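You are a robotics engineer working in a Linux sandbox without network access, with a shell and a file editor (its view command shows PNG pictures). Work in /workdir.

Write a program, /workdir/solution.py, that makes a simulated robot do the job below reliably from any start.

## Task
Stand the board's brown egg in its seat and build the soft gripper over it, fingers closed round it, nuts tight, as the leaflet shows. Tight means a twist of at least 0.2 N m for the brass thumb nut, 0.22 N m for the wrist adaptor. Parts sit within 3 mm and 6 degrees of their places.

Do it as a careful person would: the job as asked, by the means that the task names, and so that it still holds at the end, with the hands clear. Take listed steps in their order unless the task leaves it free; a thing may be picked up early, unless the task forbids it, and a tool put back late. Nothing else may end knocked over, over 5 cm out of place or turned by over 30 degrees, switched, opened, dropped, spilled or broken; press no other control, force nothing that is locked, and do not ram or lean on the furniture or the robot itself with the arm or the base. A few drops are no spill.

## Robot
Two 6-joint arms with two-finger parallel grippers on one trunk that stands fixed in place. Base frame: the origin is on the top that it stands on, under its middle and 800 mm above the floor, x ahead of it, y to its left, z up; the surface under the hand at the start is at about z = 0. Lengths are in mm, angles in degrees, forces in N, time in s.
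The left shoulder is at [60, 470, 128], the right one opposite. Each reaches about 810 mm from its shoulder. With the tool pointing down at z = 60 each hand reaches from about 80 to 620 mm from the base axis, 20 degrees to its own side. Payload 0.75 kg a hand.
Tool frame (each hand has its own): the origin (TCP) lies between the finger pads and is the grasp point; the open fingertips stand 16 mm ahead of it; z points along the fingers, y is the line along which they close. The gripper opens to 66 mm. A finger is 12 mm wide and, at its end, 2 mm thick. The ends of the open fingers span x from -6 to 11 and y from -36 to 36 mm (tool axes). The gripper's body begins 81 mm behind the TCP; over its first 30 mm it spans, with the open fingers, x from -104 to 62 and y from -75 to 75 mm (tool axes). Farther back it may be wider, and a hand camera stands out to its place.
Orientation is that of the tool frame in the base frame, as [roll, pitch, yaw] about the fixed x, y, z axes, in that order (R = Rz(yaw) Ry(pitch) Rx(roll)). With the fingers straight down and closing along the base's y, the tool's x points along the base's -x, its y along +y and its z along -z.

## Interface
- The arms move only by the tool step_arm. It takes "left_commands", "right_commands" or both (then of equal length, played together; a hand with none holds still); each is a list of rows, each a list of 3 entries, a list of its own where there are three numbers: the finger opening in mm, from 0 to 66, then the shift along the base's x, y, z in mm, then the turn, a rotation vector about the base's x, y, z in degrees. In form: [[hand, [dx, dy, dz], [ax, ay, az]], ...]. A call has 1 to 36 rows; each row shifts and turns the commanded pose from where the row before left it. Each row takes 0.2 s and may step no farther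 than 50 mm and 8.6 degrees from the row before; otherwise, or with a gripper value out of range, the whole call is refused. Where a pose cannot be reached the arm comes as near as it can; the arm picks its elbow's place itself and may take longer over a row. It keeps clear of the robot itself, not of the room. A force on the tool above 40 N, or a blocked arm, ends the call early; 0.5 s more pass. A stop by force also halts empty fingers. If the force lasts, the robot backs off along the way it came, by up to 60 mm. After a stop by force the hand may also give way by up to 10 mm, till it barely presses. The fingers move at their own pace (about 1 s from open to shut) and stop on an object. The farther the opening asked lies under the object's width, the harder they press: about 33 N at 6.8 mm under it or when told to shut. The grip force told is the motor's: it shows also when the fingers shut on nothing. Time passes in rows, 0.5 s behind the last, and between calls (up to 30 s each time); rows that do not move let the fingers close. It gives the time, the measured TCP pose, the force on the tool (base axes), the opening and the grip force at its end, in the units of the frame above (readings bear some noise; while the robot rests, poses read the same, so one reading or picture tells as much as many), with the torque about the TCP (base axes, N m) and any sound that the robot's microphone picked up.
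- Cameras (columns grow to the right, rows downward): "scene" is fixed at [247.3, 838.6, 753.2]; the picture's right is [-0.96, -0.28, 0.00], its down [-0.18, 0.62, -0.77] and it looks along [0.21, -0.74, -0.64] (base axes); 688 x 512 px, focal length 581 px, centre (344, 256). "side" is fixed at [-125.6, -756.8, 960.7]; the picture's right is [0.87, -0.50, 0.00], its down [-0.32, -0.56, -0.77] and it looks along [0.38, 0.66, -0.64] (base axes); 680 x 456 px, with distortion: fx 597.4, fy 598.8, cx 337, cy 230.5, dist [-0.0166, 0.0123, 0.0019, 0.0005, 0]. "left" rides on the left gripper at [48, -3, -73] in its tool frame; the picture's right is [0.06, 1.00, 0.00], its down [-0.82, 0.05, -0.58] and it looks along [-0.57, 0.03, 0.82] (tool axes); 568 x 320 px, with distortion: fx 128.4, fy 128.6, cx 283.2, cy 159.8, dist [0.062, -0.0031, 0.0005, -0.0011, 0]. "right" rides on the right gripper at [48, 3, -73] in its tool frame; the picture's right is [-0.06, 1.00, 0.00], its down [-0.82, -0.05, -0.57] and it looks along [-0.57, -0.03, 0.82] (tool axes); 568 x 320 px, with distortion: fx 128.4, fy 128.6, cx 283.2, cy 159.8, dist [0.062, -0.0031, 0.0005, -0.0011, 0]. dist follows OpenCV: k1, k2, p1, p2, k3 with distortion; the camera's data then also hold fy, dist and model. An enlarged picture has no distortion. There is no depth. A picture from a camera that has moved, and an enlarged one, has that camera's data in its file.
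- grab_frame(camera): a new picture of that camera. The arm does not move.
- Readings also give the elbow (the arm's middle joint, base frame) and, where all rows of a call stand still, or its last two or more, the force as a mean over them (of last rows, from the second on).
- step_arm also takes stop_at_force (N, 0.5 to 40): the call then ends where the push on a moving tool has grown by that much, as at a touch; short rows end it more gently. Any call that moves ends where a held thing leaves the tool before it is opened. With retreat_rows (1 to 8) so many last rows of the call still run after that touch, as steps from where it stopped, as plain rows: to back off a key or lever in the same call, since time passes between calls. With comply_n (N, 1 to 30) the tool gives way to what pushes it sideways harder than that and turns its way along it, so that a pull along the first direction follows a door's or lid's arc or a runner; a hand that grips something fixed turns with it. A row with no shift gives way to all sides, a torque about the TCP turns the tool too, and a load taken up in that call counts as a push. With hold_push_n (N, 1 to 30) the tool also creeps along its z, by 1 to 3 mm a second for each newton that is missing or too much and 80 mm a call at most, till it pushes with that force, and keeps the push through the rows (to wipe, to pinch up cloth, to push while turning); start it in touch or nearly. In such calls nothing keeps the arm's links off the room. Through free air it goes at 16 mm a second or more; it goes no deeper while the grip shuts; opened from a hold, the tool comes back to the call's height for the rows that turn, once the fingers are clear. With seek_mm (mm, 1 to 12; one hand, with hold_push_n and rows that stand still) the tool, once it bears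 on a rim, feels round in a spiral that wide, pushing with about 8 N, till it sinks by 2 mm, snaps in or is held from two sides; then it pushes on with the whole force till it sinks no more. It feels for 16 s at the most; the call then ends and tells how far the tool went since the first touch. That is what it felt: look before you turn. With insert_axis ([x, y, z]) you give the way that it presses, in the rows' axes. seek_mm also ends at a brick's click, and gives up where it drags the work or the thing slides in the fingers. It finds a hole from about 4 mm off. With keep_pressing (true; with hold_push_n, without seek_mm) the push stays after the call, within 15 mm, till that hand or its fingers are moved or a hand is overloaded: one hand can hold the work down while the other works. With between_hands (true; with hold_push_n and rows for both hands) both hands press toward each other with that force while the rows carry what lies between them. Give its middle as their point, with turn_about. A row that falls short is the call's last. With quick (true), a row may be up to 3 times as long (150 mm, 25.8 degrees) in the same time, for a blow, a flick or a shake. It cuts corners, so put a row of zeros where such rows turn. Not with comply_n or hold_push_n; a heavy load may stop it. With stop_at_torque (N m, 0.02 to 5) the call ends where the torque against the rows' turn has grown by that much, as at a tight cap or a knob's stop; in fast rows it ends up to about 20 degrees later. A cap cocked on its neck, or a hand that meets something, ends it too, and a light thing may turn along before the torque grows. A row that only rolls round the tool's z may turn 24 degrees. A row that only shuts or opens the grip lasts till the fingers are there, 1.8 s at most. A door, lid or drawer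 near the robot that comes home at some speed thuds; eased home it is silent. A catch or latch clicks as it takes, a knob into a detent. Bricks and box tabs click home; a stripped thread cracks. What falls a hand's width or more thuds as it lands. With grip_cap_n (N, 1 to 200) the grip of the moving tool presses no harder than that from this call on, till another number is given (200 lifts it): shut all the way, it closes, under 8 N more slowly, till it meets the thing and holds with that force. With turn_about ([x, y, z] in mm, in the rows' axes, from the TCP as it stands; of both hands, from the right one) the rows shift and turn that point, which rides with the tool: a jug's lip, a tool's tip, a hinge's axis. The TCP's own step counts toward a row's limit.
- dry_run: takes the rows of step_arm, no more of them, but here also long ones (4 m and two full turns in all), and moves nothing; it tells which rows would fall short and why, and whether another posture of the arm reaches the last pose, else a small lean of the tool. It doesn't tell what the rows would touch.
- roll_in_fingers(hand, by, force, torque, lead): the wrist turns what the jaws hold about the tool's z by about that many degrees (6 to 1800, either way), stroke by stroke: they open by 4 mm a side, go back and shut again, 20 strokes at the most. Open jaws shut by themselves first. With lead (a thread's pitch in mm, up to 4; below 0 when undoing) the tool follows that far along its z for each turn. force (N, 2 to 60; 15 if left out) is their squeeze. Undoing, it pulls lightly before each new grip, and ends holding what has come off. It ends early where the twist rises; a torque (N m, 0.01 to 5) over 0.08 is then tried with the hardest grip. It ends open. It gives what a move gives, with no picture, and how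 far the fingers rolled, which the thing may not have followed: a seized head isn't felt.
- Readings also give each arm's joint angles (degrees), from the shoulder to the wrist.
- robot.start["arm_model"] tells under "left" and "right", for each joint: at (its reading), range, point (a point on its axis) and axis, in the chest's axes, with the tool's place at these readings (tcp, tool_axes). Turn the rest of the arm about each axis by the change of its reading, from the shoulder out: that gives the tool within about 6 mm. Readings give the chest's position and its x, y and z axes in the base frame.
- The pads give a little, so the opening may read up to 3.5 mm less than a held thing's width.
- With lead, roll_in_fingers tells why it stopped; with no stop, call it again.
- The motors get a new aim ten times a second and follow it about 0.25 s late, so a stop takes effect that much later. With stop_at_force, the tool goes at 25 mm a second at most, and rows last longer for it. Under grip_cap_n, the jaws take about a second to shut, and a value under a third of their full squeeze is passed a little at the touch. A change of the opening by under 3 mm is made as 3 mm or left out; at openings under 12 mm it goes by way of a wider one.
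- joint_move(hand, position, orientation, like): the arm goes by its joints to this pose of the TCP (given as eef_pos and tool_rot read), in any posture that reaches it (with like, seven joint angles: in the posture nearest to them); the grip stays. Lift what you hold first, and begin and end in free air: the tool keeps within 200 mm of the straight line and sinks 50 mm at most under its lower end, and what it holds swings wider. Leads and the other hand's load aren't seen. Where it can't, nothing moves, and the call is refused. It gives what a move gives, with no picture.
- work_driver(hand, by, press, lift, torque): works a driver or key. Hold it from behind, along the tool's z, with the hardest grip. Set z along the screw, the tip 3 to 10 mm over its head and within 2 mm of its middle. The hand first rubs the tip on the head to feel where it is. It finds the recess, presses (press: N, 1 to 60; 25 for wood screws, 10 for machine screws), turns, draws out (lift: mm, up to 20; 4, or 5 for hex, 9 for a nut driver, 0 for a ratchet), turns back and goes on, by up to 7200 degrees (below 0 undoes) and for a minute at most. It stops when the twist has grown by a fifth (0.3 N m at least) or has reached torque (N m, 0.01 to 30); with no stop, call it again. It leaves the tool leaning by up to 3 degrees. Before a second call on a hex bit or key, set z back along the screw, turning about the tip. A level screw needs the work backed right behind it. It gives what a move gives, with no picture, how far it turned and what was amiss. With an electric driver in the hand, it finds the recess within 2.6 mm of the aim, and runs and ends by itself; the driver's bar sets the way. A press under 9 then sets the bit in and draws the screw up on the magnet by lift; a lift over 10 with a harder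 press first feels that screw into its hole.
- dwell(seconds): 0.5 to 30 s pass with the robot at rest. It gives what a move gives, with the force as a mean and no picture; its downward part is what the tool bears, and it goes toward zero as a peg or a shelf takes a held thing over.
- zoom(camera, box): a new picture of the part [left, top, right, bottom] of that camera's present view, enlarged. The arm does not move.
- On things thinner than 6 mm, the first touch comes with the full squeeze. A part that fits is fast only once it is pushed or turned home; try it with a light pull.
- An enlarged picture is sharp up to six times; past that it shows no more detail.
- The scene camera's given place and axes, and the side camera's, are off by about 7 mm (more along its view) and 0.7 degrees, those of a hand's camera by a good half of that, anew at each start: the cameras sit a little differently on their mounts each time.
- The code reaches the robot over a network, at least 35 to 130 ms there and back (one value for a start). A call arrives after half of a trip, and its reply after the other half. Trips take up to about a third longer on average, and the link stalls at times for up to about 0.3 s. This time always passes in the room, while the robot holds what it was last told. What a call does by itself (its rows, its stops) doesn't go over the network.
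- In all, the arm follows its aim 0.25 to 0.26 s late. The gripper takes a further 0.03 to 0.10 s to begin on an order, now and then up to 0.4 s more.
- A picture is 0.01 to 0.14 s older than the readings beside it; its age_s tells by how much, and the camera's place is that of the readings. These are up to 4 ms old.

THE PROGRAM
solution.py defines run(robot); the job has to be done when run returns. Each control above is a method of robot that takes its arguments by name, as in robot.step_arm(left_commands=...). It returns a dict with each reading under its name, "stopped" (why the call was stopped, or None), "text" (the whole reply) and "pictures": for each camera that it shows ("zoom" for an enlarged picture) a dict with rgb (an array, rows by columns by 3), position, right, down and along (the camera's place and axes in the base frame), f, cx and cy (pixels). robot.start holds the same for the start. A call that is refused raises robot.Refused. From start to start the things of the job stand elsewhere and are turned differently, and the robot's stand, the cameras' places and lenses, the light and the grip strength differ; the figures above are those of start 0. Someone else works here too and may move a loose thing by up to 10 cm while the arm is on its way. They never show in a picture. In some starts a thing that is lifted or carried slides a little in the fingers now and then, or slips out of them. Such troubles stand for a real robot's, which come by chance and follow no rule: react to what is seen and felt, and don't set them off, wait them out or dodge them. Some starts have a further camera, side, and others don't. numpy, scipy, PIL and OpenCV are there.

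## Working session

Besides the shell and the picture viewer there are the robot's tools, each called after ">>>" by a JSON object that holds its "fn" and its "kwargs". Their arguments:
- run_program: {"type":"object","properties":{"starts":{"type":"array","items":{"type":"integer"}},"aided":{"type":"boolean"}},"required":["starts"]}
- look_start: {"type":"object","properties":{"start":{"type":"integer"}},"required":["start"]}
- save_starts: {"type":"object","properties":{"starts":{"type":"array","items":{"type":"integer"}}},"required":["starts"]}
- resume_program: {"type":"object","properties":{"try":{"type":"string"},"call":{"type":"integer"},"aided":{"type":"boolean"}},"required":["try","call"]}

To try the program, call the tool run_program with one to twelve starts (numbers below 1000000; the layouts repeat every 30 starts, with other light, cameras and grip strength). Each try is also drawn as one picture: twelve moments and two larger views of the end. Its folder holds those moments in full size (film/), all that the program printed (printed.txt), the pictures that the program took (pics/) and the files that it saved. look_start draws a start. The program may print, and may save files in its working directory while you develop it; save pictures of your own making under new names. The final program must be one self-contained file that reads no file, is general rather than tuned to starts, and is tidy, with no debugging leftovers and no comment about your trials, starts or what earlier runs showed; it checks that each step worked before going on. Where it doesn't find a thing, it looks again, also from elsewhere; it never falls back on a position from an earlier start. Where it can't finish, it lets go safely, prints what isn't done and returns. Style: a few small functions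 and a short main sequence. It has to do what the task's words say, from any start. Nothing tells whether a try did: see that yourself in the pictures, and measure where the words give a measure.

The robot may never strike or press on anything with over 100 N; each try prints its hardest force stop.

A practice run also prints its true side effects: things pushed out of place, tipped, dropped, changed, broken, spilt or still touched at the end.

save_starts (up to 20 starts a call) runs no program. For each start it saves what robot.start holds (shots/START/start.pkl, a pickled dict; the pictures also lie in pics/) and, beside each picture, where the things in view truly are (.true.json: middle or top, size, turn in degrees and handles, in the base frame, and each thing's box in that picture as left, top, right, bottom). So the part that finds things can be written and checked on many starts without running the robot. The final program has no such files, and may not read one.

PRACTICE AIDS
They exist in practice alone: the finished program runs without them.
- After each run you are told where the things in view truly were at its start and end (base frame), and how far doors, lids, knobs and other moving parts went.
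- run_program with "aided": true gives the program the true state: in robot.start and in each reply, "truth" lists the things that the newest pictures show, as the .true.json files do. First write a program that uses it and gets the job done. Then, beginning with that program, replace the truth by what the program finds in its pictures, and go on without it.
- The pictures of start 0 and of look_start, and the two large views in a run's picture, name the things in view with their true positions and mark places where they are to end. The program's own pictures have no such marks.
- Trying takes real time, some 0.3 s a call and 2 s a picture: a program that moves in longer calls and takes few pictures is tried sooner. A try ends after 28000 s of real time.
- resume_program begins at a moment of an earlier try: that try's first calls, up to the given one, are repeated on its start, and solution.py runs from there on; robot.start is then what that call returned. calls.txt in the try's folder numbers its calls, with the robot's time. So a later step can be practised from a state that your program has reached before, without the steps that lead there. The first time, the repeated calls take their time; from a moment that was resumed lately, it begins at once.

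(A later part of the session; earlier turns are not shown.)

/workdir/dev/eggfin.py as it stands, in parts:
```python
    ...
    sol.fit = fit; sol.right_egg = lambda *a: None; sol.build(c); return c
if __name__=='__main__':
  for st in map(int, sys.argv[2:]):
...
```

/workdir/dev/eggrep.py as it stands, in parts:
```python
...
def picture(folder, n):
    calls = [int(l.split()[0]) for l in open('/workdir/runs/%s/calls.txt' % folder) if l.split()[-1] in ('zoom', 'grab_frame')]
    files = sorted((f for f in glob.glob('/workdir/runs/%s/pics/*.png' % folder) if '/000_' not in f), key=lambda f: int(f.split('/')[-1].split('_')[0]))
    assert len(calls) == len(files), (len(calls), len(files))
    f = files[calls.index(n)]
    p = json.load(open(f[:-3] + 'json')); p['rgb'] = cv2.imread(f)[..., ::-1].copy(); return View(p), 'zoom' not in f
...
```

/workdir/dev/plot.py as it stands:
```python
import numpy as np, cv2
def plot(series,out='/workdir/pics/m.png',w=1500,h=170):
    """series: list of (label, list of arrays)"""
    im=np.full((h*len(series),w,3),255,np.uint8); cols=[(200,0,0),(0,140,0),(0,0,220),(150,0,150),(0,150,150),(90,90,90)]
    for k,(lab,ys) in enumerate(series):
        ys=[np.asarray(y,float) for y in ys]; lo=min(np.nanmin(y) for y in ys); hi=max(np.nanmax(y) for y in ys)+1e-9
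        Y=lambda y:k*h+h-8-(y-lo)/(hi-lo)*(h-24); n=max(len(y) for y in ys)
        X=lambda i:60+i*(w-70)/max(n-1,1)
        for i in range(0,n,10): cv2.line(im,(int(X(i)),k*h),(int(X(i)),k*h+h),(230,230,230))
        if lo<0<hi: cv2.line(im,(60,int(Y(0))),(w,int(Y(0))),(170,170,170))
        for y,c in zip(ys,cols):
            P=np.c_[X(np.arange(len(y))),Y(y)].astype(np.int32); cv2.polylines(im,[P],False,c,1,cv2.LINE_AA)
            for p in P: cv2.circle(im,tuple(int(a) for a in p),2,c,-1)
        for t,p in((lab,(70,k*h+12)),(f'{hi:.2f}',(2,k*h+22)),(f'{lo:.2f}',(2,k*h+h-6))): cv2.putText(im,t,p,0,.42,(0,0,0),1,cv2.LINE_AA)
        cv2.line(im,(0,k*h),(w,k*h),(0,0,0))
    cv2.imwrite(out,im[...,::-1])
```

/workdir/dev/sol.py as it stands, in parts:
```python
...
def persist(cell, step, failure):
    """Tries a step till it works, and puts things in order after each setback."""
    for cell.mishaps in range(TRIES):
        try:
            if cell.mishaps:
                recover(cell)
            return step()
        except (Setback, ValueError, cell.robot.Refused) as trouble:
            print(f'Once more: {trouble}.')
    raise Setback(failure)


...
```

```bash
cd /workdir/runs; grep -A14 CRASH 050_start137/log.txt | cut -c1-160 | tail -12;  grep -A14 CRASH 050_start139/log.txt | cut -c1-160 | tail -8; awk '/^FIT finger 1/,0' 050_start137/log.txt | grep -v "   see \|lead\|holds" | cut -c1-210 | head -70
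```

```text
                         ~~~~~^^^
  File "<string>", line 9, in build
  File "solution.py", line 2287, in build
    fingers = [fit(cell, 'finger', palm, about(Z, bearing) @ slot, slide) for bearing in (180, 60, -60)]
               ~~~^^^^^^^^^^^^^^^^^^^^^^^^^^^^^^^^^^^^^^^^^^^^^^^^^^^^^^^
  File "solution.py", line 2608, in fit
    try: return _fit2(cell, name, base, *a, **k)
                ~~~~~^^^^^^^^^^^^^^^^^^^^^^^^^^^
  File "solution.py", line 2515, in fit
    log('FIT', name, count[name]); r = _fit(cell, name, base, way, *a, **k); checkpoint(cell); return r
                                       ~~~~^^^^^^^^^^^^^^^^^^^^^^^^^^^^^^^^
  File "solution.py", line 2276, in fit
               ~~~^^^^^^^^^^^^^^^^^^^^^^^^^^^^^^^^^^^^^^^^^^^^^^^^^^^^^^^
  File "solution.py", line 2608, in fit
    try: return _fit2(cell, name, base, *a, **k)
                ~~~~~^^^^^^^^^^^^^^^^^^^^^^^^^^^
  File "solution.py", line 2515, in fit
    log('FIT', name, count[name]); r = _fit(cell, name, base, way, *a, **k); checkpoint(cell); return r
                                       ~~~~^^^^^^^^^^^^^^^^^^^^^^^^^^^^^^^^
  File "solution.py", line 2276, in fit
FIT finger 1
easiest calls 921-921 t 1254 cpu 0.7 finger [ 100. -256.  130.] tilt 0 right theta 30 tilt 30 rest None
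easiest calls 921-921 t 1254 cpu 0.2 finger [ 100. -256.  130.] tilt 0 right theta 30 tilt 30 rest None
    pinch 932-933 [-0.1 -0.2 -0.3  0.5 -0.5 -0.2] w 13.8 q [ 36.6  33.7  56.4 -16.9 107.4 -53. ]
pick finger calls 921-933 t 1268 cpu 0.9 back 50 width 13.8 off [-0.2 -0.1 -0.4 -0.3  0.5 -0.4]
draw_out calls 933-944 t 1276 cpu 0.5 
    watch 947 None True [43.8 -2.1 -1.4  0.1 -0.3  1.1] F [-0.4  1.2  1.7] stand [ 4.1 -1.4  0.1  0.   0.1 -2.8]
    watch 950 None True [42.5 -0.5 -3.  -0.  -0.7  1.5] F [-1.5 -1.3  0.8] stand [ 4.1 -1.3  0.1  0.1  0.1 -2.8]
bring calls 944-952 t 1289 cpu 1.5 
    watch 953 None True [30.5 -1.1 -0.8  0.6 -0.5  0.4] F [-7.  -7.5 -3.2] stand [ 4.1 -1.3  0.1  0.   0.1 -2.8]
    watch 954 scene False [30.5 -1.1 -0.7  0.6 -0.5  0.4] F [-7.  -7.5 -3.2] stand [ 4.2 -1.2  0.1  0.1  0.1 -2.8]
    watch 955 side None [30.5 -1.1 -0.7  0.6 -0.5  0.4] F [-7.  -7.5 -3.2] stand [ 4.2 -1.3  0.1  0.1  0.1 -2.8]
    watch 966 None True [27.8 -0.9 -0.6  0.1 -0.7 -0. ] F [ 3.   3.1 -0.6] stand [ 4.2 -1.2  0.1  0.1  0.1 -2.8]
    watch 967 scene False [27.8 -0.9 -0.6  0.2 -0.7 -0. ] F [ 3.   3.1 -0.6] stand [ 4.2 -1.2  0.1  0.1  0.1 -2.8]
    watch 968 side None [27.8 -0.9 -0.6  0.2 -0.7 -0. ] F [ 3.   3.1 -0.6] stand [ 4.3 -1.2  0.1  0.1  0.1 -2.8]
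    watch 978 None True [29.9 -1.  -0.2 -0.  -0.3  0.2] F [1.4 4.1 0.2] stand [ 4.3 -1.2  0.1  0.1  0.1 -2.8]
    watch 979 scene False [29.9 -1.  -0.2 -0.  -0.3  0.2] F [1.4 4.1 0.2] stand [ 4.3 -1.2  0.1  0.1  0.1 -2.8]
    watch 980 side None [29.9 -1.  -0.2 -0.  -0.3  0.2] F [1.4 4.1 0.2] stand [ 4.3 -1.2  0.1  0.1  0.1 -2.8]
    align 952-983 [ 0.1 -0.1 -0.1  0.  -0.2  0.2] doubt [0.2 0.2 0.5 0.3 0.3 0.3]
    enter True 0.1,0.0,-0.1|-3  -1.6,0.4,-0.3|-5  -3.8,1.6,-0.3|-3  -5.4,-1.4,0.2|-6  -6.0,-0.5,-0.9|-7  -6.1,0.1,-1.1|-2  -6.0,1.0,-1.1|2  -6.1,1.0,-1.0|3  -6.2,0.6,-1.0|4  -6.3,0.7,-1.0|3  -6.4,0.3,-0.8|3  -6
    watch 1008 scene False [22.7 -0.   0.4 -1.3 -0.9  1.8] F [-8.1  1.8  0.2] stand [ 5.1 -1.1  0.1  0.1  0.1 -2.6]
    watch 1009 side None [22.8 -0.2  0.5 -1.4 -1.   1.8] F [-8.1  1.8  0.2] stand [ 5.3 -1.3  0.1  0.1  0.1 -2.6]
    watch 1010 None True [22.8 -0.9  0.  -1.7 -1.2  2.2] F [-8.1  1.8  0.2] stand [ 5.3 -1.3  0.1  0.1  0.1 -2.6]
   EGG 1012 t 1333 step_arm tilt 16 [372.0, 6.0, 84.0] 45.0
    watch 1013 scene False [23.5 -2.3  0.4 -0.4  0.2  0.4] F [-14.2  -8.2  -4.9] stand [ 7.1 -2.5  0.2 -0.   0.3 -2.1]
    watch 1014 side None [23.  -0.4  0.1 -0.5  0.1  0.4] F [-14.2  -8.2  -4.9] stand [ 6.6 -1.5  0.2 -0.   0.5 -2. ]
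    watch 1015 None True [22.3 -1.2 -0.6 -0.5  0.4  0.4] F [-14.2  -8.2  -4.9] stand [ 6.5 -1.6  0.2 -0.   0.6 -2. ]
   EGG 1016 t 1336 step_arm tilt 15 [372.0, 6.0, 83.0] 45.0
    watch 1018 None True [22.5 -1.1 -1.6  0.2 -0.6  0.2] F [-11.3  -6.2  -6.2] stand [ 6.1 -2.1  0.2  0.   0.4 -1.8]
    watch 1019 scene False [22.7 -1.  -1.   0.4 -0.8  0.2] F [-11.3  -6.2  -6.2] stand [ 6.4 -2.   0.1  0.   0.3 -1.8]
    watch 1020 side None [22.7 -1.1 -0.9  0.4 -0.8  0.2] F [-11.3  -6.2  -6.2] stand [ 6.5 -2.2  0.1  0.   0.2 -1.8]
    watch 1031 None True [30.  -1.   0.2  0.4 -0.8 -0.2] F [2.  3.2 0.1] stand [ 6.5 -2.2  0.1  0.   0.2 -1.8]
    watch 1032 scene False [30.  -1.   0.2  0.4 -0.8 -0.2] F [2.  3.2 0.1] stand [ 6.6 -2.2  0.1  0.   0.2 -1.8]
    watch 1033 side None [30.  -1.   0.3  0.4 -0.8 -0.2] F [2.  3.2 0.1] stand [ 6.7 -2.2  0.1  0.   0.2 -1.8]
    watch 1036 None True [29.7 -0.6 -0.2  0.3 -0.8  0.5] F [ 0.3  2.5 -1. ] stand [ 6.7 -2.2  0.1  0.   0.2 -1.8]
    watch 1037 scene False [29.7 -0.6 -0.2  0.3 -0.8  0.5] F [ 0.3  2.5 -1. ] stand [ 6.7 -2.1  0.1  0.   0.2 -1.8]
    watch 1038 side None [29.7 -0.6 -0.2  0.3 -0.8  0.5] F [ 0.3  2.5 -1. ] stand [ 6.7 -2.1  0.1  0.   0.2 -1.8]
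    align 1017-1039 [ 0.4  0.4 -0.3  0.4 -0.7  0.4] doubt [0.2 0.2 0.5 0.3 0.3 0.4]
    enter True 0.1,0.5,-0.5|-4  -3.3,-1.2,0.4|-8  -6.2,0.3,0.2|-8  -6.2,0.4,0.1|-5  -6.2,0.5,0.1|-4  -6.3,0.3,0.1|-4  -6.5,0.3,0.2|-3  -6.4,0.2,0.1|-3  -6.5,0.1,-0.0|-2  -6.5,0.1,-0.0|-3  -6.5,-0.1,-0.1|-3  -6.
    watch 1061 scene False [22.8  0.2  0.4  0.1  0.2  0.3] F [-12.  -10.4  -3.7] stand [ 7.4 -1.8  0.1  0.   0.1 -1.8]
    watch 1062 side None [23.  -0.2  0.6  0.   0.1  0.3] F [-12.  -10.4  -3.7] stand [ 7.5 -2.1  0.1  0.   0.1 -1.8]
    watch 1063 None True [22.4 -1.   0.7 -0.1  0.2  0.1] F [-12.  -10.4  -3.7] stand [ 7.5 -2.1  0.1  0.   0.1 -1.8]
    watch 1066 scene False [22.3 -0.2  0.3  0.   0.3  0.3] F [-12.   -6.2   0.3] stand [ 7.8 -1.8  0.1  0.   0.1 -1.9]
    watch 1067 side None [22.4 -0.4  0.4 -0.1  0.2  0.3] F [-12.   -6.2   0.3] stand [ 7.9 -1.9  0.1  0.   0.1 -1.9]
    watch 1068 None True [22.2 -1.3  0.4 -0.2  0.2  0.4] F [-12.   -6.2   0.3] stand [ 7.9 -1.9  0.1  0.   0.1 -1.9]
    watch 1071 None True [22.7  1.1  1.1  0.3  0.1 -0.2] F [-8.3 -5.6 -3.4] stand [ 8.1 -1.8  0.1  0.   0.1 -1.9]
    watch 1072 scene False [22.7  1.2  1.1  0.5  0.1 -0.2] F [-8.3 -5.6 -3.4] stand [ 8.1 -1.7  0.1  0.   0.1 -2. ]
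    watch 1073 side None [22.7  1.2  1.2  0.5  0.1 -0.2] F [-8.3 -5.6 -3.4] stand [ 8.2 -1.8  0.1  0.   0.1 -2. ]
    watch 1084 None True [29.6 -1.3 -0.7  0.6 -0.4 -0.7] F [4.4 7.2 2.2] stand [ 8.2 -1.8  0.1  0.   0.1 -2. ]
    watch 1085 scene False [29.6 -1.3 -0.7  0.7 -0.4 -0.7] F [4.4 7.2 2.2] stand [ 8.2 -1.6  0.1  0.   0.1 -2. ]
    watch 1086 side None [29.6 -1.3 -0.7  0.7 -0.4 -0.7] F [4.4 7.2 2.2] stand [ 8.2 -1.6  0.1  0.   0.1 -2. ]
    watch 1097 None True [29.5 -0.7 -0.1  0.3  0.1 -0.4] F [ 2.3  4.4 -1. ] stand [ 8.2 -1.6  0.1  0.   0.1 -2. ]
    watch 1098 scene False [29.5 -0.7 -0.1  0.3  0.1 -0.4] F [ 2.3  4.4 -1. ] stand [ 8.2 -1.6  0.1  0.   0.1 -2. ]
    watch 1099 side None [29.5 -0.7 -0.1  0.3  0.1 -0.4] F [ 2.3  4.4 -1. ] stand [ 8.2 -1.6  0.1  0.   0.1 -1.9]
    align 1070-1100 [ 0.6 -0.2 -0.   0.4  0.2 -0.5] doubt [0.2 0.2 0.5 0.3 0.3 0.4]
    enter True 0.7,-0.1,-0.0|-6  -1.0,0.6,0.1|-4  -2.2,1.0,0.1|-3  -2.6,0.6,0.2|-4  -3.0,0.3,0.5|-5  -5.1,-1.3,-1.4|-6  -6.2,2.1,-2.7|1  -6.4,1.2,-0.7|-0  -6.2,0.3,-0.2|1  -6.4,-0.3,0.2|-2  -6.6,-0.8,0.2|-5  -6
   EGG 1125 t 1418 step_arm tilt 16 [377.0, 6.0, 83.0] 45.0
    watch 1126 scene False [23.1 -0.  -0.7 -0.3  0.1  0.3] F [-13.8 -10.8  -2.7] stand [ 9.3 -1.4  0.1 -0.   0.2 -1.7]
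    watch 1127 side None [22.9  0.6 -0.8 -0.3 -0.   0.3] F [-13.8 -10.8  -2.7] stand [ 9.1 -1.5  0.1 -0.1  0.2 -1.7]
    watch 1128 None True [22.2 -0.6 -0.9 -0.5  0.1  0.6] F [-13.8 -10.8  -2.7] stand [ 9.2 -1.6  0.1 -0.1  0.3 -1.7]
   EGG 1130 t 1421 step_arm tilt 17 [378.0, 7.0, 84.0] 45.0
    watch 1131 scene False [22.6 -1.5 -0.8 -0.1  0.4  0.6] F [-15.7  -9.8  -2.7] stand [10.  -1.4  0.1 -0.2  0.4 -1.9]
    watch 1132 side None [22.2 -0.3 -1.1 -0.2  0.3  0.6] F [-15.7  -9.8  -2.7] stand [ 9.5 -1.2  0.2 -0.4  0.5 -1.8]
    watch 1133 None True [22.2 -1.2 -1.  -0.3  0.3  0.8] F [-15.7  -9.8  -2.7] stand [ 9.4 -1.3  0.2 -0.4  0.6 -1.8]
   EGG 1134 t 1424 step_arm tilt 16 [378.0, 7.0, 84.0] 45.0
   EGG 1135 t 1424 step_arm tilt 15 [378.0, 6.0, 83.0] 45.0
    watch 1136 None True [22.2 -1.3 -3.   1.3 -0.7  0.6] F [-10.8  -6.6  -6. ] stand [ 9.2 -1.9  0.2 -0.2  0.4 -1.9]
    watch 1137 scene False [22.4 -1.3 -2.4  1.6 -1.   0.5] F [-10.8  -6.6  -6. ] stand [ 9.4 -1.8  0.1 -0.2  0.3 -1.7]
    watch 1138 side None [22.4 -1.4 -2.3  1.6 -1.   0.5] F [-10.8  -6.6  -6. ] stand [ 9.5 -2.   0.1 -0.1  0.2 -1.7]
    watch 1145 None True [30.1 -1.1  0.5  0.  -0.7  0.1] F [4.4 7.8 2.1] stand [ 9.5 -2.   0.1 -0.1  0.2 -1.8]
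```

```bash
cd /workdir/runs; grep -A40 CRASH 050_start137/log.txt | tail -14 | cut -c1-150 | head -12; for d in 050_start*; do echo "== $d"; awk '/^FIT finger 1/,/^FIT ring 1/' $d/log.txt | grep -E "^(FIT|pick|slide|PRINT|    enter|    misfit)" | sed -E 's/^    enter (True|False).*  ([^ ]+)$/E\1 \2/; s/^pick finger calls ([0-9]+)-.*width ([0-9.]+).*/pick\1 w\2/; s/^slide calls ([0-9-]+) .*/slide \1/; s/^    misfit ([0-9.]+) mm ([0-9.]+) deg.*/mis \1 \2/; s/FIT finger/\nF/; s/Once more: //' | tr '\n' ';' | sed 's/;;/\n/g' | cut -c1-420; echo; done
```

```text
               ~^^^^^^^^^
  File "solution.py", line 1901, in unload
    for sites in [resting_sites(cell, part) * part.sure] + lifted:
                  ~~~~~~~~~~~~~~~~~~~~~~~~~~^~~~~~~~~~~
TypeError: can't multiply sequence by non-int of type 'numpy.bool'

CHECKPOINT 1277 t 1528 wall 3501 cpu 170 {'step_arm': [934, 2721, 1515], 'grab_frame': [82, 91, 0], 'zoom': [261, 322, 0]}
   see 1278 scene board True score 0.86 seen 325 sur 1 step [ 0.  0.  0. -0.  0. -0.] doubt [0.2 0.3 0.2 0.  0.1 0. ]
   see 1279 side board True score 0.76 seen 314 sur 1 step [ 0.1 -0.1 -0.1 -0.  -0.  -0. ] doubt [0.1 0.3 0.3 0.  0.1 0. ]
   see 1280 scene palm True score 0.81 seen 293 sur 0 step [ 0. -0. -0. -0. -0.  0.] doubt [0.1 0.3 0.1 0.1 0.1 0.1]
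   see 1280 scene stand True score 0.79 seen 418 sur 2 step [ 0.2  0.   0.  -0.  -0.  -0. ] doubt [0.2 0.3 0.1 0.1 0.1 0.1]
   see 1281 side palm True score 0.81 seen 290 sur 1 step [ 0.1 -0.1 -0.  -0.   0.   0. ] doubt [0.1 0.3 0.2 0.1 0.1 0.1]
== 050_start133
;F 1;pick877 w17.8;ETrue -8.3,0.4,-0.5|0;slide 912-955;mis 1.3 0.8
F 2;pick966 w13.9;ETrue -7.2,0.8,-0.2|-1;slide 999-1034;mis 1.3 2.5
F 3;pick1051 w13.9;ETrue -7.5,0.7,-0.1|-7;slide 1084-1131;mis 1.0 1.6;FIT ring 1;

== 050_start136
;F 1;pick857 w13.9;ETrue -8.3,-0.1,0.4|-2;slide 889-947;mis 0.8 1.3
F 2;pick959 w18.1;ETrue -7.0,4.3,0.2|1;slide 995-1076;mis 4.8 2.3;PRINT 1093 the finger does not sit right.;pick1102 w18.1;ETrue -8.6,-0.0,-0.3|-0;slide 1133-1172;mis 1.2 1.2
F 3;pick1183 w13.9;ETrue -7.6,-1.4,-0.2|-5;slide 1219-1261;mis 1.1 2.3;FIT ring 1;

== 050_start137
;F 1;pick921 w13.8;ETrue -7.0,-0.7,0.0|-3;ETrue -7.1,0.1,-0.2|-1;ETrue -7.1,0.4,-0.1|2;ETrue -7.9,0.7,-0.9|1;ETrue -7.0,-1.6,-0.3|-6;slide 952-1263;PRINT 1263 the finger does not go into its slot.;

== 050_start138
;F 1;pick940 w17.8;pick988 w14.0;EFalse -5.8,0.5,-0.3|-3;ETrue -7.2,0.1,-0.6|-6;slide 1021-1138;mis 1.1 2.0
F 2;pick1146 w4.0;ETrue -7.2,-1.6,0.0|1;slide 1182-1246;mis 0.0 0.0;PRINT 1264 the finger does not sit right.;PRINT 1273 the finger is not where it was seen.;pick1277 w3.6;EFalse -1.7,2.5,-0.4|4;slide 1312-1400;mis 0.1 0.0;PRINT 1413 the right arm has no free way.;PRINT 1423 the right arm has no free way.;PRINT 1424 Not parked yet: the right arm met something.;PRINT 1434 Not parked yet: the right arm has no free way.

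== 050_start139
;F 1;pick938 w14.0;ETrue -7.0,-1.7,-0.2|-3;ETrue -7.1,-0.8,-0.7|-4;ETrue -7.0,0.2,-0.5|-4;ETrue -11.4,0.5,-0.0|-6;slide 970-1149;mis 0.7 2.0
F 2;pick1157 w18.2;EFalse -7.3,-1.3,-0.2|-8;slide 1199-1260;mis 1.1 3.9
F 3;pick1277 w14.0;ETrue -7.0,0.0,-0.7|1;ETrue -7.0,-0.1,-0.5|1;EFalse -6.9,-0.3,-0.9|-1;EFalse -7.1,0.0,0.0|0;ETrue -7.1,0.0,-0.1|1;slide 1311-1585;PRINT 1585 the finger does not go into its slot.;

== 050_start140
;F 1;pick996 w13.9;ETrue -7.0,-0.4,0.0|-0;ETrue -7.2,-0.5,0.6|-5;slide 1031-1132;mis 0.8 0.7
F 2;pick1140 w17.8;EFalse -2.3,-0.0,-0.4|-19;EFalse -2.0,0.4,-0.3|0;slide 1173-1318;mis 1.3 0.9
F 3;pick1329 w13.9;ETrue -7.5,-0.2,0.2|-4;ETrue -7.3,-1.0,-1.0|-2;slide 1364-1442;mis 2.0 2.0;PRINT 1459 the finger does not sit right.;pick1468 w13.9;slide 1484-1489;mis 1.0 1.7;FIT ring 1;

== 050_start141
;F 1;pick908 w13.7;ETrue -10.2,1.7,1.1|0;slide 939-988;mis 1.0 0.4
F 2;pick996 w17.9;ETrue -7.2,-0.0,-0.5|-2;slide 1038-1093;mis 1.3 1.8
F 3;pick1104 w13.7;ETrue -8.4,-0.0,0.1|-3;slide 1138-1188;mis 0.7 0.4;FIT ring 1;

== 050_start142
;F 1;pick934 w13.7;ETrue -9.6,2.1,0.5|-0;slide 967-1010;mis 0.9 1.7
F 2;pick1021 w17.8;EFalse -6.2,-0.0,-0.6|-4;slide 1065-1116;mis 1.6 1.4
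F 3;pick1127 w13.7;EFalse -5.2,-0.3,-0.8|2;ETrue -12.5,-1.9,-1.0|1;slide 1162-1272;mis 0.8 0.8;FIT ring 1;

== 050_start143

== 050_start144
;F 1;pick995 w14.0;ETrue -10.4,1.4,1.8|1;ETrue -7.8,0.6,0.2|-7;slide 1028-1160;mis 1.9 0.7
F 2;pick1177 w4.1;EFalse -1.8,1.3,-0.3|-7;slide 1214-1287;mis 1.1 3.5
F 3;pick1299 w14.0;ETrue -7.0,-0.1,-0.4|1;ETrue -7.3,1.3,-0.1|-4;ETrue -10.6,-1.2,-2.0|-2;slide 1337-1521;mis 1.1 0.3;FIT ring 1;

== 050_start146

== 050_start147
;F 1;pick870 w13.9;ETrue -7.0,0.1,-0.1|-0;ETrue -9.1,2.1,1.4|0;slide 902-1026;mis 1.1 1.0
F 2;pick1034 w4.0;EFalse 0.7,0.0,0.1|-5;ETrue -7.6,1.7,-0.8|-12;slide 1071-1213;PRINT 1213 the finger has slipped.;PRINT 1242 the right hand met something.;PRINT 1263 the right hand met something.;PRINT 1280 the finger is not where it was seen.;
```

```bash
cd /workdir/runs; for d in 050_start133 050_start141 050_start142 050_start139 050_start136; do echo "== $d"; awk '/^FIT finger 1/,/^FIT ring 1/' $d/log.txt | grep -E "^(FIT|    enter|    watch [0-9]+ None)" | awk '/^FIT/{print; n=0; next} /enter/{ $1=""; gsub(/\.[0-9]\|/,"&"); print "  E" substr($0,1,400); e=1; next} { if (e) {split($0,a,"[][]"); split(a[2],v," "); split(a[4],f," "); split(a[6],s," "); if (v[1]<27) printf("     x%s y%s z%s yaw%s F%s,%s st%s,%s |", v[1],v[2],v[3],v[6],f[1],f[2],s[1],s[2]); else {e=0; print ""}} }' | tr -s ' ' | cut -c1-520; done | head -60
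```

```text
== 050_start133
FIT finger 1
 E True -1.4,-0.5,0.0|-3 -3.5,0.2,-0.6|-10 -3.3,-0.3,-0.5|-5 -3.8,-0.4,-0.3|1 -4.3,-0.2,-0.2|1 -4.8,-0.0,-0.5|-0 -5.3,0.2,-0.1|0 -5.4,0.1,-0.0|1 -5.5,0.1,0.1|1 -5.6,0.2,0.2|-0 -6.5,-0.4,-0.5|-0 -6.9,-0.4,-1.0|1 -8.3,0.4,-0.5|0
 x14.8 y0.4 z-0.9 yaw0.2 F-5.9,2.8 st-1.9,-1.3 | x8.2 y0. z0.4 yaw0.3 F-6.5,2.9 st-1.9,-1.3 | x2.7 y0.1 z-0.8 yaw0.9 F-7.4,3.5 st-1.9,-1.3 | x0.1 y0.6 z-0.2 yaw1. F-5.9,3.6 st-1.8,-1.3 |FIT finger 2

 E True -2.5,-0.5,-0.8|-0 -2.8,-0.4,-1.0|0 -4.0,-0.1,-1.3|-0 -2.9,0.7,-0.6|-3 -4.2,0.1,0.7|-2 -5.0,0.0,0.6|-1 -7.2,0.8,-0.2|-1
 x17.2 y0.7 z-0.2 yaw0.3 F4.,2.4 st-1.7,-1.2 | x3.3 y0.1 z0.1 yaw0.3 F1.4,0.6 st-1.7,-1.3 | x-1. y0.3 z0.1 yaw0.3 F4.1,-0.3 st-1.7,-1.1 |FIT finger 3

 E True -0.1,-0.0,-0.2|-7 -3.3,-1.0,0.3|-14 -3.9,-0.9,0.3|-8 -4.4,0.4,-0.2|-10 -6.6,-0.4,0.2|-12 -6.8,-0.3,0.2|-6 -6.8,-0.1,0.2|-6 -7.5,0.7,-0.1|-7
 x16. y-1.1 z-0.5 yaw-0.5 F9.9,-7.3 st-1.3,-0.3 | x9.7 y-0.3 z-0.5 yaw0.1 F8.9,-6.5 st-1.3,-0.3 | x2.6 y-0.6 z0. yaw-0.4 F9.9,-5. st-1.3,-0.3 | x0.3 y-0.7 z0.3 yaw-0.7 F-2.3,0.2 st-1.3,-0.2 |FIT ring 1
== 050_start141
FIT finger 1
 E True -0.1,0.2,0.1|-2 -0.1,-0.0,0.8|-3 -2.8,0.5,1.4|-3 -3.4,-0.1,0.9|-6 -3.2,0.4,0.1|-6 -2.8,0.2,0.1|-3 -4.0,0.7,-0.5|-3 -4.3,0.9,-0.6|-2 -5.6,-0.1,-1.7|-2 -5.7,-0.6,-1.6|-2 -5.7,-0.5,-1.5|2 -5.8,-0.0,-0.7|1 -5.8,0.1,-0.5|1 -5.9,0.1,-0.4|2 -6.0,0.1,-0.3|1 -6.0,0.1,-0.3|1 -6.1,0.2,0.1|2 -10.2,1.7,1.1|0
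 x12.3 y-1. z0. yaw-0.5 F-5.1,-4.9 st1.8,-0.5 | x6.5 y-0.6 z-0.3 yaw-0.3 F-5.1,-3.2 st1.8,-0.6 | x0.3 y-0.5 z0.2 yaw-0.4 F-3.2,0.8 st1.9,-0.6 |FIT finger 2
 x10.6 y0.6 z127.5 yaw-0.2 F1.1,2.1 st1.9,-1. |
 E True 0.5,-0.9,-1.0|-7 -0.0,-0.8,-1.1|-6 -0.6,-0.8,-1.0|-6 -1.0,-1.1,-1.0|-7 -1.0,-1.1,-0.8|-5 -1.8,-0.9,-0.8|1 -1.9,-0.8,-0.7|3 -2.1,-0.7,-0.6|3 -2.2,-0.6,-0.5|1 -2.3,-0.5,-0.4|2 -2.5,-0.4,-0.5|4 -2.7,-0.2,-0.3|-0 -3.7,1.8,-0.3|0 -4.1,2.7,0.7|1 -4.4,1.7,1.0|-0 -4.6,-1.2,0.7|-2 -6.7,1.5,-0.2|-5 -7.2,-0.0,-0.5|-2
 x13.8 y-0.2 z-0.5 yaw-0.3 F5.9,8.7 st1.7,-1.1 | x6.7 y-0.2 z-0.7 yaw-0.4 F5.9,7.9 st1.7,-1.2 | x-0.5 y-0.3 z0.4 yaw-0.9 F6.5,9.9 st1.7,-1.2 |FIT finger 3

 E True 1.3,-0.1,-0.8|-2 -0.1,1.2,0.4|-4 -2.8,0.6,0.5|-4 -5.2,-1.0,0.5|-3 -5.2,-0.7,0.6|-3 -6.4,0.4,0.4|-3 -8.4,-0.0,0.1|-3
 x16.4 y0.7 z-0.7 yaw-1.2 F-2.1,-6.2 st1.7,-0.2 | x7.8 y-0.4 z0.4 yaw-0.8 F2.1,-0.9 st1.8,-0.1 | x2.6 y-0.4 z-0.6 yaw0.7 F-2.7,-6.2 st1.7,-0.1 | x-1.1 y-0.4 z-0.3 yaw1.1 F-1.5,-6.6 st1.7,-0.1 |FIT ring 1
== 050_start142
FIT finger 1
 E True 0.5,-0.4,0.1|-4 -0.8,-0.0,0.3|-4 -3.2,0.8,0.2|-6 -3.5,0.4,0.2|-4 -3.7,0.2,-0.1|-2 -5.0,-0.7,-1.1|-5 -5.5,-0.8,-1.0|-5 -5.3,-0.1,-0.9|1 -5.4,0.2,-0.5|2 -9.6,2.1,0.5|-0
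 x13.4 y-1.3 z-0.5 yaw0. F-5.3,-4.9 st1.8,-0.2 | x8.9 y-0.7 z-0.8 yaw0.7 F-5.3,-4.2 st1.9,-0.2 | x4.5 y-0.9 z-0.3 yaw0.4 F-6.8,-3.8 st2.,-0.2 | x-1. y-0.8 z0. yaw0.1 F-0.9,3.6 st2.1,-0.3 |FIT finger 2
 x2.1 y-0.1 z122.7 yaw0. F-0.3,-0.6 st1.8,-0.4 |
 E False -0.1,0.2,-0.2|-4 -0.1,0.1,-0.2|-4 -0.2,-0.0,-0.3|-5 -0.5,-0.3,-0.3|-4 -1.7,-0.2,-1.1|-8 -2.0,-0.2,-1.1|-9 -1.9,-0.3,-0.9|-9 -2.1,-0.3,-0.8|-12 -2.3,-0.3,-0.7|-8 -2.8,-0.2,-0.7|-9 -2.8,-0.2,-0.6|-6 -2.8,-0.2,-0.4|-8 -2.8,-0.2,-0.2|-7 -2.4,-0.4,0.3|-2 -2.4,-0.4,0.4|-3 -2.4,-0.4,0.5|-3 -2.4,-0.5,0.5|-2 -2.5,-0.5,0.6|-3 -2.4,-0.5,0.7|-3 -3.7,-0.6,-0.4|-2 -5.3,0.2,-0.4|-9 -5.7,0.3,-0.4|-7 -5.7,1
 x14.7 y-0. z-0.5 yaw-0. F5.7,8.6 st2.,-0.4 | x7.3 y0.6 z-0.1 yaw-0.3 F5.9,8.6 st2.,-0.4 | x-0. y0.4 z0.4 yaw-0.5 F6.6,11.3 st2.,-0.4 |FIT finger 3

 E False -0.7,0.1,0.0|-2 -2.2,0.1,-0.1|-2 -3.8,0.0,0.5|-2 -3.8,0.2,0.5|-2 -3.8,0.3,0.6|-1 -3.9,0.4,0.6|-2 -3.9,0.5,0.6|-1 -3.9,0.5,0.6|1 -3.9,0.5,0.5|-0 -4.1,0.3,0.3|-0 -4.2,0.2,0.2|1 -4.3,0.1,0.1|1 -4.4,0.1,0.0|1 -4.5,-0.0,-0.1|1 -4.6,0.0,-0.2|1 -4.4,-0.2,-0.3|0 -4.6,-0.2,-0.4|1 -4.6,-0.4,-0.6|3 -4.9,-0.1,-1.1|-1 -4.9,0.1,-1.2|-1 -5.0,0.0,-1.1|-1 -5.1,0.0,-1.2|2 -5.2,-0.3,-1.0|3 -5.2,-0.3,-0.8|2
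 x24.8 y-0.2 z-0.9 yaw-1.3 F1.4,-8. st1.3,1. | x24.1 y0.2 z-1.5 yaw-0.5 F6.6,-2.4 st1.1,2. | x24.3 y0.3 z-2.2 yaw0.2 F0.6,-10.5 st0.,1.6 |
 E True -0.9,0.1,-0.1|-4 -0.7,0.8,-0.1|-4 -2.2,0.2,-0.7|-3 -4.5,-0.0,0.0|-2 -4.7,1.0,0.3|-4 -4.8,0.9,0.1|-1 -4.9,0.7,0.1|0 -4.9,-0.5,-0.2|-1 -5.0,-0.6,-0.2|-0 -5.1,-0.6,-0.3|0 -5.1,-0.6,-0.3|-1 -5.2,-0.3,-0.2|-1 -5.4,0.4,-0.2|-1 -5.5,0.5,-0.2|-2 -5.5,0.5,-0.1|0 -5.6,0.4,-0.2|1 -5.7,0.3,-0.3|1 -5.8,0.3,-0.6|-2 -6.0,0.4,-0.9|0 -6.2,0.1,-1.0|-2 -12.5,-1.9,-1.0|1
 x9.7 y-1.2 z-0.3 yaw-0.8 F-1.,-6.1 st-0.4,2.4 | x2.1 y-1.1 z-0.7 yaw1. F-5.8,-9.7 st-0.5,2.5 | x-1.3 y-1.3 z-0.1 yaw0.2 F-1.1,-4. st-0.2,2.8 |FIT ring 1
== 050_start139
FIT finger 1
 E True -0.3,-0.1,0.0|-2 -2.0,0.3,0.2|-2 -2.7,-0.4,0.9|-3 -4.2,0.0,1.1|-4 -6.6,1.0,0.9|-5 -6.6,0.9,0.8|-4 -6.5,0.1,-0.6|0 -6.5,-0.0,-0.8|0 -6.5,-0.1,-0.8|1 -6.7,-0.0,-0.8|1 -6.6,0.5,-0.9|2 -6.7,0.6,-0.8|2 -6.7,0.6,-0.8|0 -6.8,0.6,-0.7|2 -6.8,0.6,-0.8|0 -6.9,0.5,-0.7|0 -7.0,0.4,-0.6|-2 -7.0,-1.5,-0.4|-4 -7.0,-1.7,-0.2|-3
 x22.2 y-0.8 z-0.4 yaw0.8 F-6.6,1.2 st2.8,-1.5 | x22. y-0.6 z-0.4 yaw0.4 F-12.6,-4.4 st3.1,-1.6 | x22. y3.3 z-1.7 yaw0.1 F-8.8,-3.5 st3.2,-1.5 |
 E True 0.3,-0.2,0.8|-6 -1.5,-0.1,1.0|-6 -2.4,0.9,0.7|-5 -2.0,0.9,0.2|-7 -3.3,-0.2,0.4|-5 -3.6,-0.1,0.3|-4 -4.3,0.4,-0.1|-2 -6.5,-0.1,0.4|-5 -6.6,0.1,-0.4|-4 -6.5,0.7,-0.6|-3 -6.7,-0.2,-1.2|-5 -6.7,-0.4,-1.2|-2 -6.8,-0.5,-1.1|-4 -6.9,-0.7,-1.0|1 -6.9,-0.7,-0.8|-3 -7.1,-0.8,-0.7|-4
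 x22.1 y-0.6 z0.4 yaw0.8 F-4.9,1.9 st3.9,-1.8 | x22. y-0.8 z0.4 yaw0.2 F-13.6,-7.3 st4.3,-1.9 | x22.3 y0.6 z-0.3 yaw-0.4 F-3.,3.4 st4.4,-2. |
 E True -2.7,1.0,0.4|-6 -3.2,0.1,0.4|-5 -4.2,0.1,-0.0|-7 -4.6,0.2,-0.1|-3 -4.9,0.3,-0.4|-2 -6.1,-0.4,0.3|-4 -6.3,-0.4,0.2|-3 -6.3,-0.4,0.2|-3 -6.3,-0.5,0.2|-3 -6.3,-0.5,0.3|-3 -6.3,-0.5,0.2|-3 -6.3,-0.5,0.2|-2 -6.4,-0.4,0.1|-2 -6.4,-0.1,0.0|-3 -6.4,0.1,-0.2|1 -6.5,0.1,-0.3|-3 -6.5,0.2,-0.4|1 -6.6,0.5,-0.5|-1 -6.7,0.4,-0.4|-3 -7.0,0.2,-0.5|-4
 x22.4 y0.2 z-2.3 yaw0.3 F-10.8,-7.3 st5.3,-2. | x22.5 y-0.2 z-2.3 yaw1.3 F-10.8,-2.5 st5.8,-1.2 | x22.5 y0.1 z-3.1 yaw0.7 F-3.6,4.3 st5.8,-1.3 |
 E True -0.0,-0.3,0.7|-7 -0.0,-0.3,0.8|-6 -3.4,-0.1,1.2|-3 -0.3,1.4,-0.5|2 -0.3,1.2,-0.4|1 -1.9,0.2,-0.7|-0 -3.5,-0.5,0.2|-4 -4.0,-0.2,0.3|-4 -5.7,0.1,0.6|-4 -5.8,0.1,0.6|-3 -5.7,0.1,0.6|-3 -5.9,-0.3,0.3|-4 -5.9,-0.4,0.2|-1 -5.9,-0.4,0.2|0 -6.0,-0.4,0.1|-3 -11.4,0.5,-0.0|-6
 x12.1 y-0.7 z-0.4 yaw-0.5 F-7.7,-5.2 st6.1,-1.3 | x7.4 y-1.1 z-0.1 yaw-0.7 F-5.6,-1.5 st6.1,-1.6 | x4.6 y-1.4 z0.7 yaw0.7 F-8.3,-3.8 st6.1,-1.9 | x0.2 y-1.4 z0.6 yaw0.6 F-1.9,5.6 st6.2,-2.1 |FIT finger 2
 x9.4 y4.3 z124.4 yaw0.3 F-6.9,-9.6 st3.9,-0.4 |
 E False -1.8,0.1,-0.2|-11 -1.8,0.1,-0.2|-7 -1.9,0.0,-0.2|-5 -2.0,0.1,-0.2|-3 -2.1,0.1,-0.3|5 -2.2,0.1,-0.4|4 -2.3,0.1,-0.4|3 -2.4,0.1,-0.4|4 -2.6,-0.2,-0.5|3 -2.8,-0.2,-0.5|1 -3.0,-0.1,-0.4|-1 -3.3,-0.1,-0.4|-1 -3.4,0.2,-0.2|-1 -3.5,0.2,-0.2|-2 -3.6,0.2,-0.1|-1 -4.5,-0.0,-0.2|2 -4.9,-0.0,-0.2|1 -5.5,-0.3,-0.2|-8 -6.4,-0.5,-0.4|-2 -6.9,-0.7,-0.4|-4 -6.8,-1.3,-0.3|-1 -6.7,-1.2,-0.1|2 -6.7,-1.2,-0.1|-
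 x20. y-3.2 z-0.5 yaw-1.2 F13.7,17. st3.2,-1.4 | x12.6 y0.3 z-0.3 yaw-0.8 F8.,10.6 st2.8,-1.3 | x5.2 y0.2 z0.6 yaw-1. F6.9,9.5 st2.8,-1.3 | x-0.2 y0.8 z-0.3 yaw-0.8 F7.2,9.8 st2.8,-1.1 |FIT finger 3

 E True -1.2,-0.4,-0.4|-2 -2.3,-0.7,-0.2|-3 -4.7,-1.1,-0.2|-3 -5.0,-0.5,0.2|-2 -6.1,0.6,0.8|-2 -6.1,0.7,0.7|-2 -6.1,0.7,0.6|-1 -6.1,0.7,0.5|-1 -6.2,0.6,0.3|-2 -6.3,0.5,0.1|-0 -6.4,-0.0,-0.1|0 -6.5,-0.0,-0.3|1 -6.6,-0.2,-0.4|0 -6.6,-0.3,-0.4|-1 -6.4,-0.9,-0.4|1 -6.5,-1.0,-0.4|1 -6.6,-1.0,-0.5|-0 -6.7,0.2,-0.8|-2 -6.7,0.3,-0.8|1 -6.8,0.2,-0.8|0 -7.0,0.1,-0.8|0 -7.0,0.0,-0.7|1
 x22.8 y0.5 z-0.9 yaw0.9 F-3.,-12.1 st2.,0.8 | x23. y0.6 z-0.2 yaw-0.3 F2.,-9.3 st1.8,1.3 | x23.1 y-0.7 z-1.3 yaw0.5 F4.2,-3.8 st1.8,1.5 |
 E True -0.2,0.0,0.0|-3 -1.3,-0.5,0.0|-3 -3.8,0.4,0.2|-4 -5.6,-0.3,0.1|-2 -5.9,0.3,0.4|-1 -6.0,0.6,0.4|-2 -6.1,0.6,0.4|-2 -6.1,0.5,0.3|-1 -6.1,0.6,0.3|-1 -6.1,0.2,0.2|-0 -6.3,0.0,0.3|1 -6.3,-0.1,0.2|2 -6.5,-0.1,0.2|1 -6.5,-0.2,0.0|2 -6.6,-0.1,-0.0|-0 -6.7,0.1,-0.6|-1 -6.8,0.1,-0.7|1 -6.9,0.1,-0.7|-1 -6.9,-0.0,-0.7|1 -7.0,-0.1,-0.5|1
 x23.1 y0.6 z0.1 yaw-0.8 F-3.2,-14.4 st1.1,2.2 | x23.2 y1. z-0.3 yaw-0.8 F6.8,-4.6 st1.2,2.7 | x23.1 y-1.1 z-0.5 yaw0.4 F3.5,-4.4 st0.9,2.9 |
 E False 0.7,0.7,0.6|-2 -0.4,1.1,1.5|-5 -0.3,0.5,-1.0|-7 -2.3,-0.6,-1.1|-4 -0.4,0.4,-0.2|-3 -1.0,0.2,-0.2|-4 -3.2,-0.3,0.3|-4 -4.3,-0.1,0.6|-5 -5.4,0.2,0.9|-4 -5.8,0.4,1.0|-2 -5.9,0.6,1.1|-0 -5.9,0.7,1.2|-1 -5.9,0.9,1.0|-2 -6.0,1.0,0.9|0 -6.5,0.4,0.1|1 -6.5,0.3,0.0|-1 -6.6,0.1,-0.1|0 -6.7,-0.1,-0.3|2 -6.6,0.1,-0.4|-0 -6.8,0.2,-0.5|-0 -6.8,0.1,-0.6|1 -6.9,-0.0,-0.6|1 -6.8,-0.4,-0.8|-0 -6.9,-0.3,-0.9|
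 x23.3 y-0.4 z-0.4 yaw-0.9 F2.,-6.8 st0.5,4.6 | x23.1 y0. z-0.4 yaw-0.8 F-1.3,-16. st0.6,5.1 | x23. y0.3 z-2.1 yaw0.4 F0.9,-6.2 st0.4,5.5 |
 E False -1.3,-0.1,0.3|-5 -1.2,0.6,0.7|-4 -4.4,0.8,1.6|-2 -1.3,-0.7,0.1|-2 -1.1,-0.9,-0.2|-3 -1.8,0.6,0.9|-4 -5.5,-0.2,0.9|-3 -5.6,0.1,-0.0|-2 -6.2,0.2,0.0|-3 -6.1,-0.0,-0.0|-1 -6.1,-0.1,-0.1|-1 -6.1,0.3,-0.4|-2 -6.2,0.4,-0.5|-0 -6.3,0.4,-0.2|-2 -6.3,0.3,-0.2|-0 -6.2,0.2,-0.2|-1 -6.3,0.1,-0.2|1 -6.4,0.1,-0.1|1 -6.4,-0.1,-0.1|-1 -6.5,0.1,-0.1|-0 -6.7,0.1,0.0|2 -6.8,0.0,0.0|1 -6.9,0.1,0.0|1 -7.1,0.0,0
 x23.1 y0.6 z0.4 yaw0.1 F-3.7,-13.4 st-0.3,5.6 | x23.2 y0.7 z0.4 yaw-0.3 F2.8,-8.7 st-0.4,6.1 | x23.2 y-0.2 z1.3 yaw-0.3 F2.3,-5.3 st-0.6,6.3 |
 E True -0.7,0.2,-0.6|-4 -1.6,0.5,-0.3|-5 -4.2,-0.3,-0.1|-5 -5.2,-0.7,0.1|-3 -6.1,0.1,0.6|-4 -6.2,0.4,0.7|-3 -6.1,0.3,0.7|-1 -6.2,0.4,0.7|-2 -6.3,0.4,0.7|-2 -6.3,0.5,0.7|-0 -6.2,0.5,0.5|0 -6.2,0.5,0.5|1 -6.3,0.5,0.4|2 -6.3,0.4,0.4|2 -6.5,0.3,0.3|3 -6.6,0.3,0.2|2 -6.6,0.2,0.1|2 -6.8,0.2,-0.0|1 -6.9,0.1,-0.1|1 -7.1,0.0,-0.1|1
 x23.1 y-0.4 z-1.9 yaw-0.3 F-2.1,-11.6 st-1.4,6.8 | x23. y-0.1 z-1.5 yaw0.1 F3.7,-5.8 st-1.5,7.5 | x-43.1 y-27.3 z100.1 yaw0.3 F8.4,1. st0.7,1.6 | x-46.9 y-1.9 z0.7 yaw-0.5 F6.,1. st0.7,1.6 |
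== 050_start136
FIT finger 1
 E True -1.4,0.3,-0.4|-2 -3.8,0.8,-0.2|-2 -4.9,-0.0,0.3|-2 -8.3,-0.1,0.4|-2
 x14.4 y0.2 z-0.3 yaw0.5 F1.7,4.5 st-12.2,6.6 | x4.1 y0.3 z0.5 yaw-0.1 F0.,2.2 st-12.2,6.5 | x0.3 y1.1 z0.3 yaw-0.1 F-0.1,0.2 st-12.2,6.6 |FIT finger 2
```

```bash
cd /workdir/dev; cat > pic.py <<'E'
"""python3 pic.py folder n1,n2,.. [cols] [crop share]: montage of the pictures taken at (or first after) these calls."""
import sys, glob, cv2, numpy as np
def files(folder):
    calls = [int(l.split()[0]) for l in open('/workdir/runs/%s/calls.txt' % folder) if l.split()[-1] in ('zoom', 'grab_frame')]
    fs = sorted((f for f in glob.glob('/workdir/runs/%s/pics/*.png' % folder) if '/000_' not in f), key=lambda f: int(f.split('/')[-1].split('_')[0]))
    return dict(zip(calls, fs))
if __name__ == '__main__':
    ims = []; cols = int(sys.argv[2]); share = float(sys.argv[3]) if len(sys.argv) > 3 else 1; W = 1560 // cols; H = int(W * .7)
    for spec in sys.argv[1].split(';'):
        folder, ns = spec.split(':'); F = files(folder)
        for n in map(int, ns.split(',')):
            n = min(k for k in F if k >= n); im = cv2.imread(F[n]); h, w = im.shape[:2]; hh = int(h * share / 2); ww = min(int(hh / .7), w // 2)
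            im = cv2.resize(im[h // 2 - hh:h // 2 + hh, w // 2 - ww:w // 2 + ww], (W, H), interpolation=cv2.INTER_CUBIC)
            im = (255 * (im / 255.) ** .75).astype(np.uint8)
            cv2.putText(im, '%s %d' % (folder[9:], n), (4, 18), 0, .6, (0, 255, 255), 2); ims.append(im)
    ims += [ims[0] * 0] * (-len(ims) % cols)
    cv2.imwrite('/workdir/pics/m.png', np.vstack([np.hstack(ims[i:i + cols]) for i in range(0, len(ims), cols)]))
E
grep "watch 13[3-9][0-9]" ../runs/050_start139/log.txt | cut -c1-100 | head -20; python3 pic.py '050_start137:1061,1062,1063,1133' 2
```

```text
    watch 1332 None True [28.4  0.  -0.3  0.6  0.2  0.3] F [ 0.9  2.3 -0.2] stand [2.8 0.3 0.7 0.2 0
    watch 1333 scene None [28.4  0.  -0.3  0.6  0.2  0.3] F [ 0.9  2.3 -0.2] stand [2.8 0.3 0.7 0.2 
    watch 1334 side False [28.4  0.  -0.3  0.6  0.2  0.3] F [ 0.9  2.3 -0.2] stand [2.8 0.3 0.7 0.2 
    watch 1359 scene None [22.5 -0.1 -0.7  0.4 -0.6  0.7] F [ -3.  -12.1  -5.9] stand [ 2.1  0.8  0.
    watch 1360 side False [22.5  0.4 -0.5  0.3 -0.6  1. ] F [ -3.  -12.1  -5.9] stand [ 2.   0.8  0.
    watch 1361 None True [22.8  0.5 -0.9  0.  -0.7  0.9] F [ -3.  -12.1  -5.9] stand [ 2.   0.8  0.7
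    watch 1364 scene None [22.6  0.1 -0.3  0.3 -0.3 -0. ] F [ 2.  -9.3 -3.5] stand [ 2.   1.3  0.7  
    watch 1365 side False [22.7  0.4 -0.3  0.2 -0.3 -0.1] F [ 2.  -9.3 -3.5] stand [ 1.8  1.3  0.8  
    watch 1366 None True [23.   0.6 -0.2  0.3 -0.3 -0.3] F [ 2.  -9.3 -3.5] stand [ 1.8  1.3  0.8  0
    watch 1369 None True [23.1 -0.7 -1.3 -0.1 -0.6  0.5] F [ 4.2 -3.8 -2.7] stand [ 1.8  1.5  0.8  0
    watch 1370 scene None [23.1 -0.7 -1.3 -0.  -0.6  0.5] F [ 4.2 -3.8 -2.7] stand [ 1.7  1.6  0.8  
    watch 1371 side False [23.1 -0.6 -1.2 -0.2 -0.7  0.5] F [ 4.2 -3.8 -2.7] stand [ 1.6  1.6  0.8  
    watch 1379 None True [30.4  0.  -0.8 -0.5 -0.5  0.3] F [ 2.2  3.2 -1.9] stand [ 1.6  1.6  0.8  0
    watch 1380 scene None [30.4  0.  -0.8 -0.5 -0.5  0.3] F [ 2.2  3.2 -1.9] stand [ 1.6  1.6  0.8  
    watch 1381 side False [30.4  0.  -0.8 -0.5 -0.5  0.3] F [ 2.2  3.2 -1.9] stand [ 1.5  1.6  0.8  
    watch 1389 None True [29.4 -0.2 -0.1 -0.4  0.1  0.3] F [0.8 1.1 0.6] stand [ 1.5  1.6  0.8  0.1 
    watch 1390 scene None [29.4 -0.2 -0.1 -0.4  0.1  0.3] F [0.8 1.1 0.6] stand [ 1.5  1.6  0.8  0.1
    watch 1391 side False [29.4 -0.2 -0.1 -0.4  0.1  0.3] F [0.8 1.1 0.6] stand [ 1.5  1.6  0.8  0.1
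```

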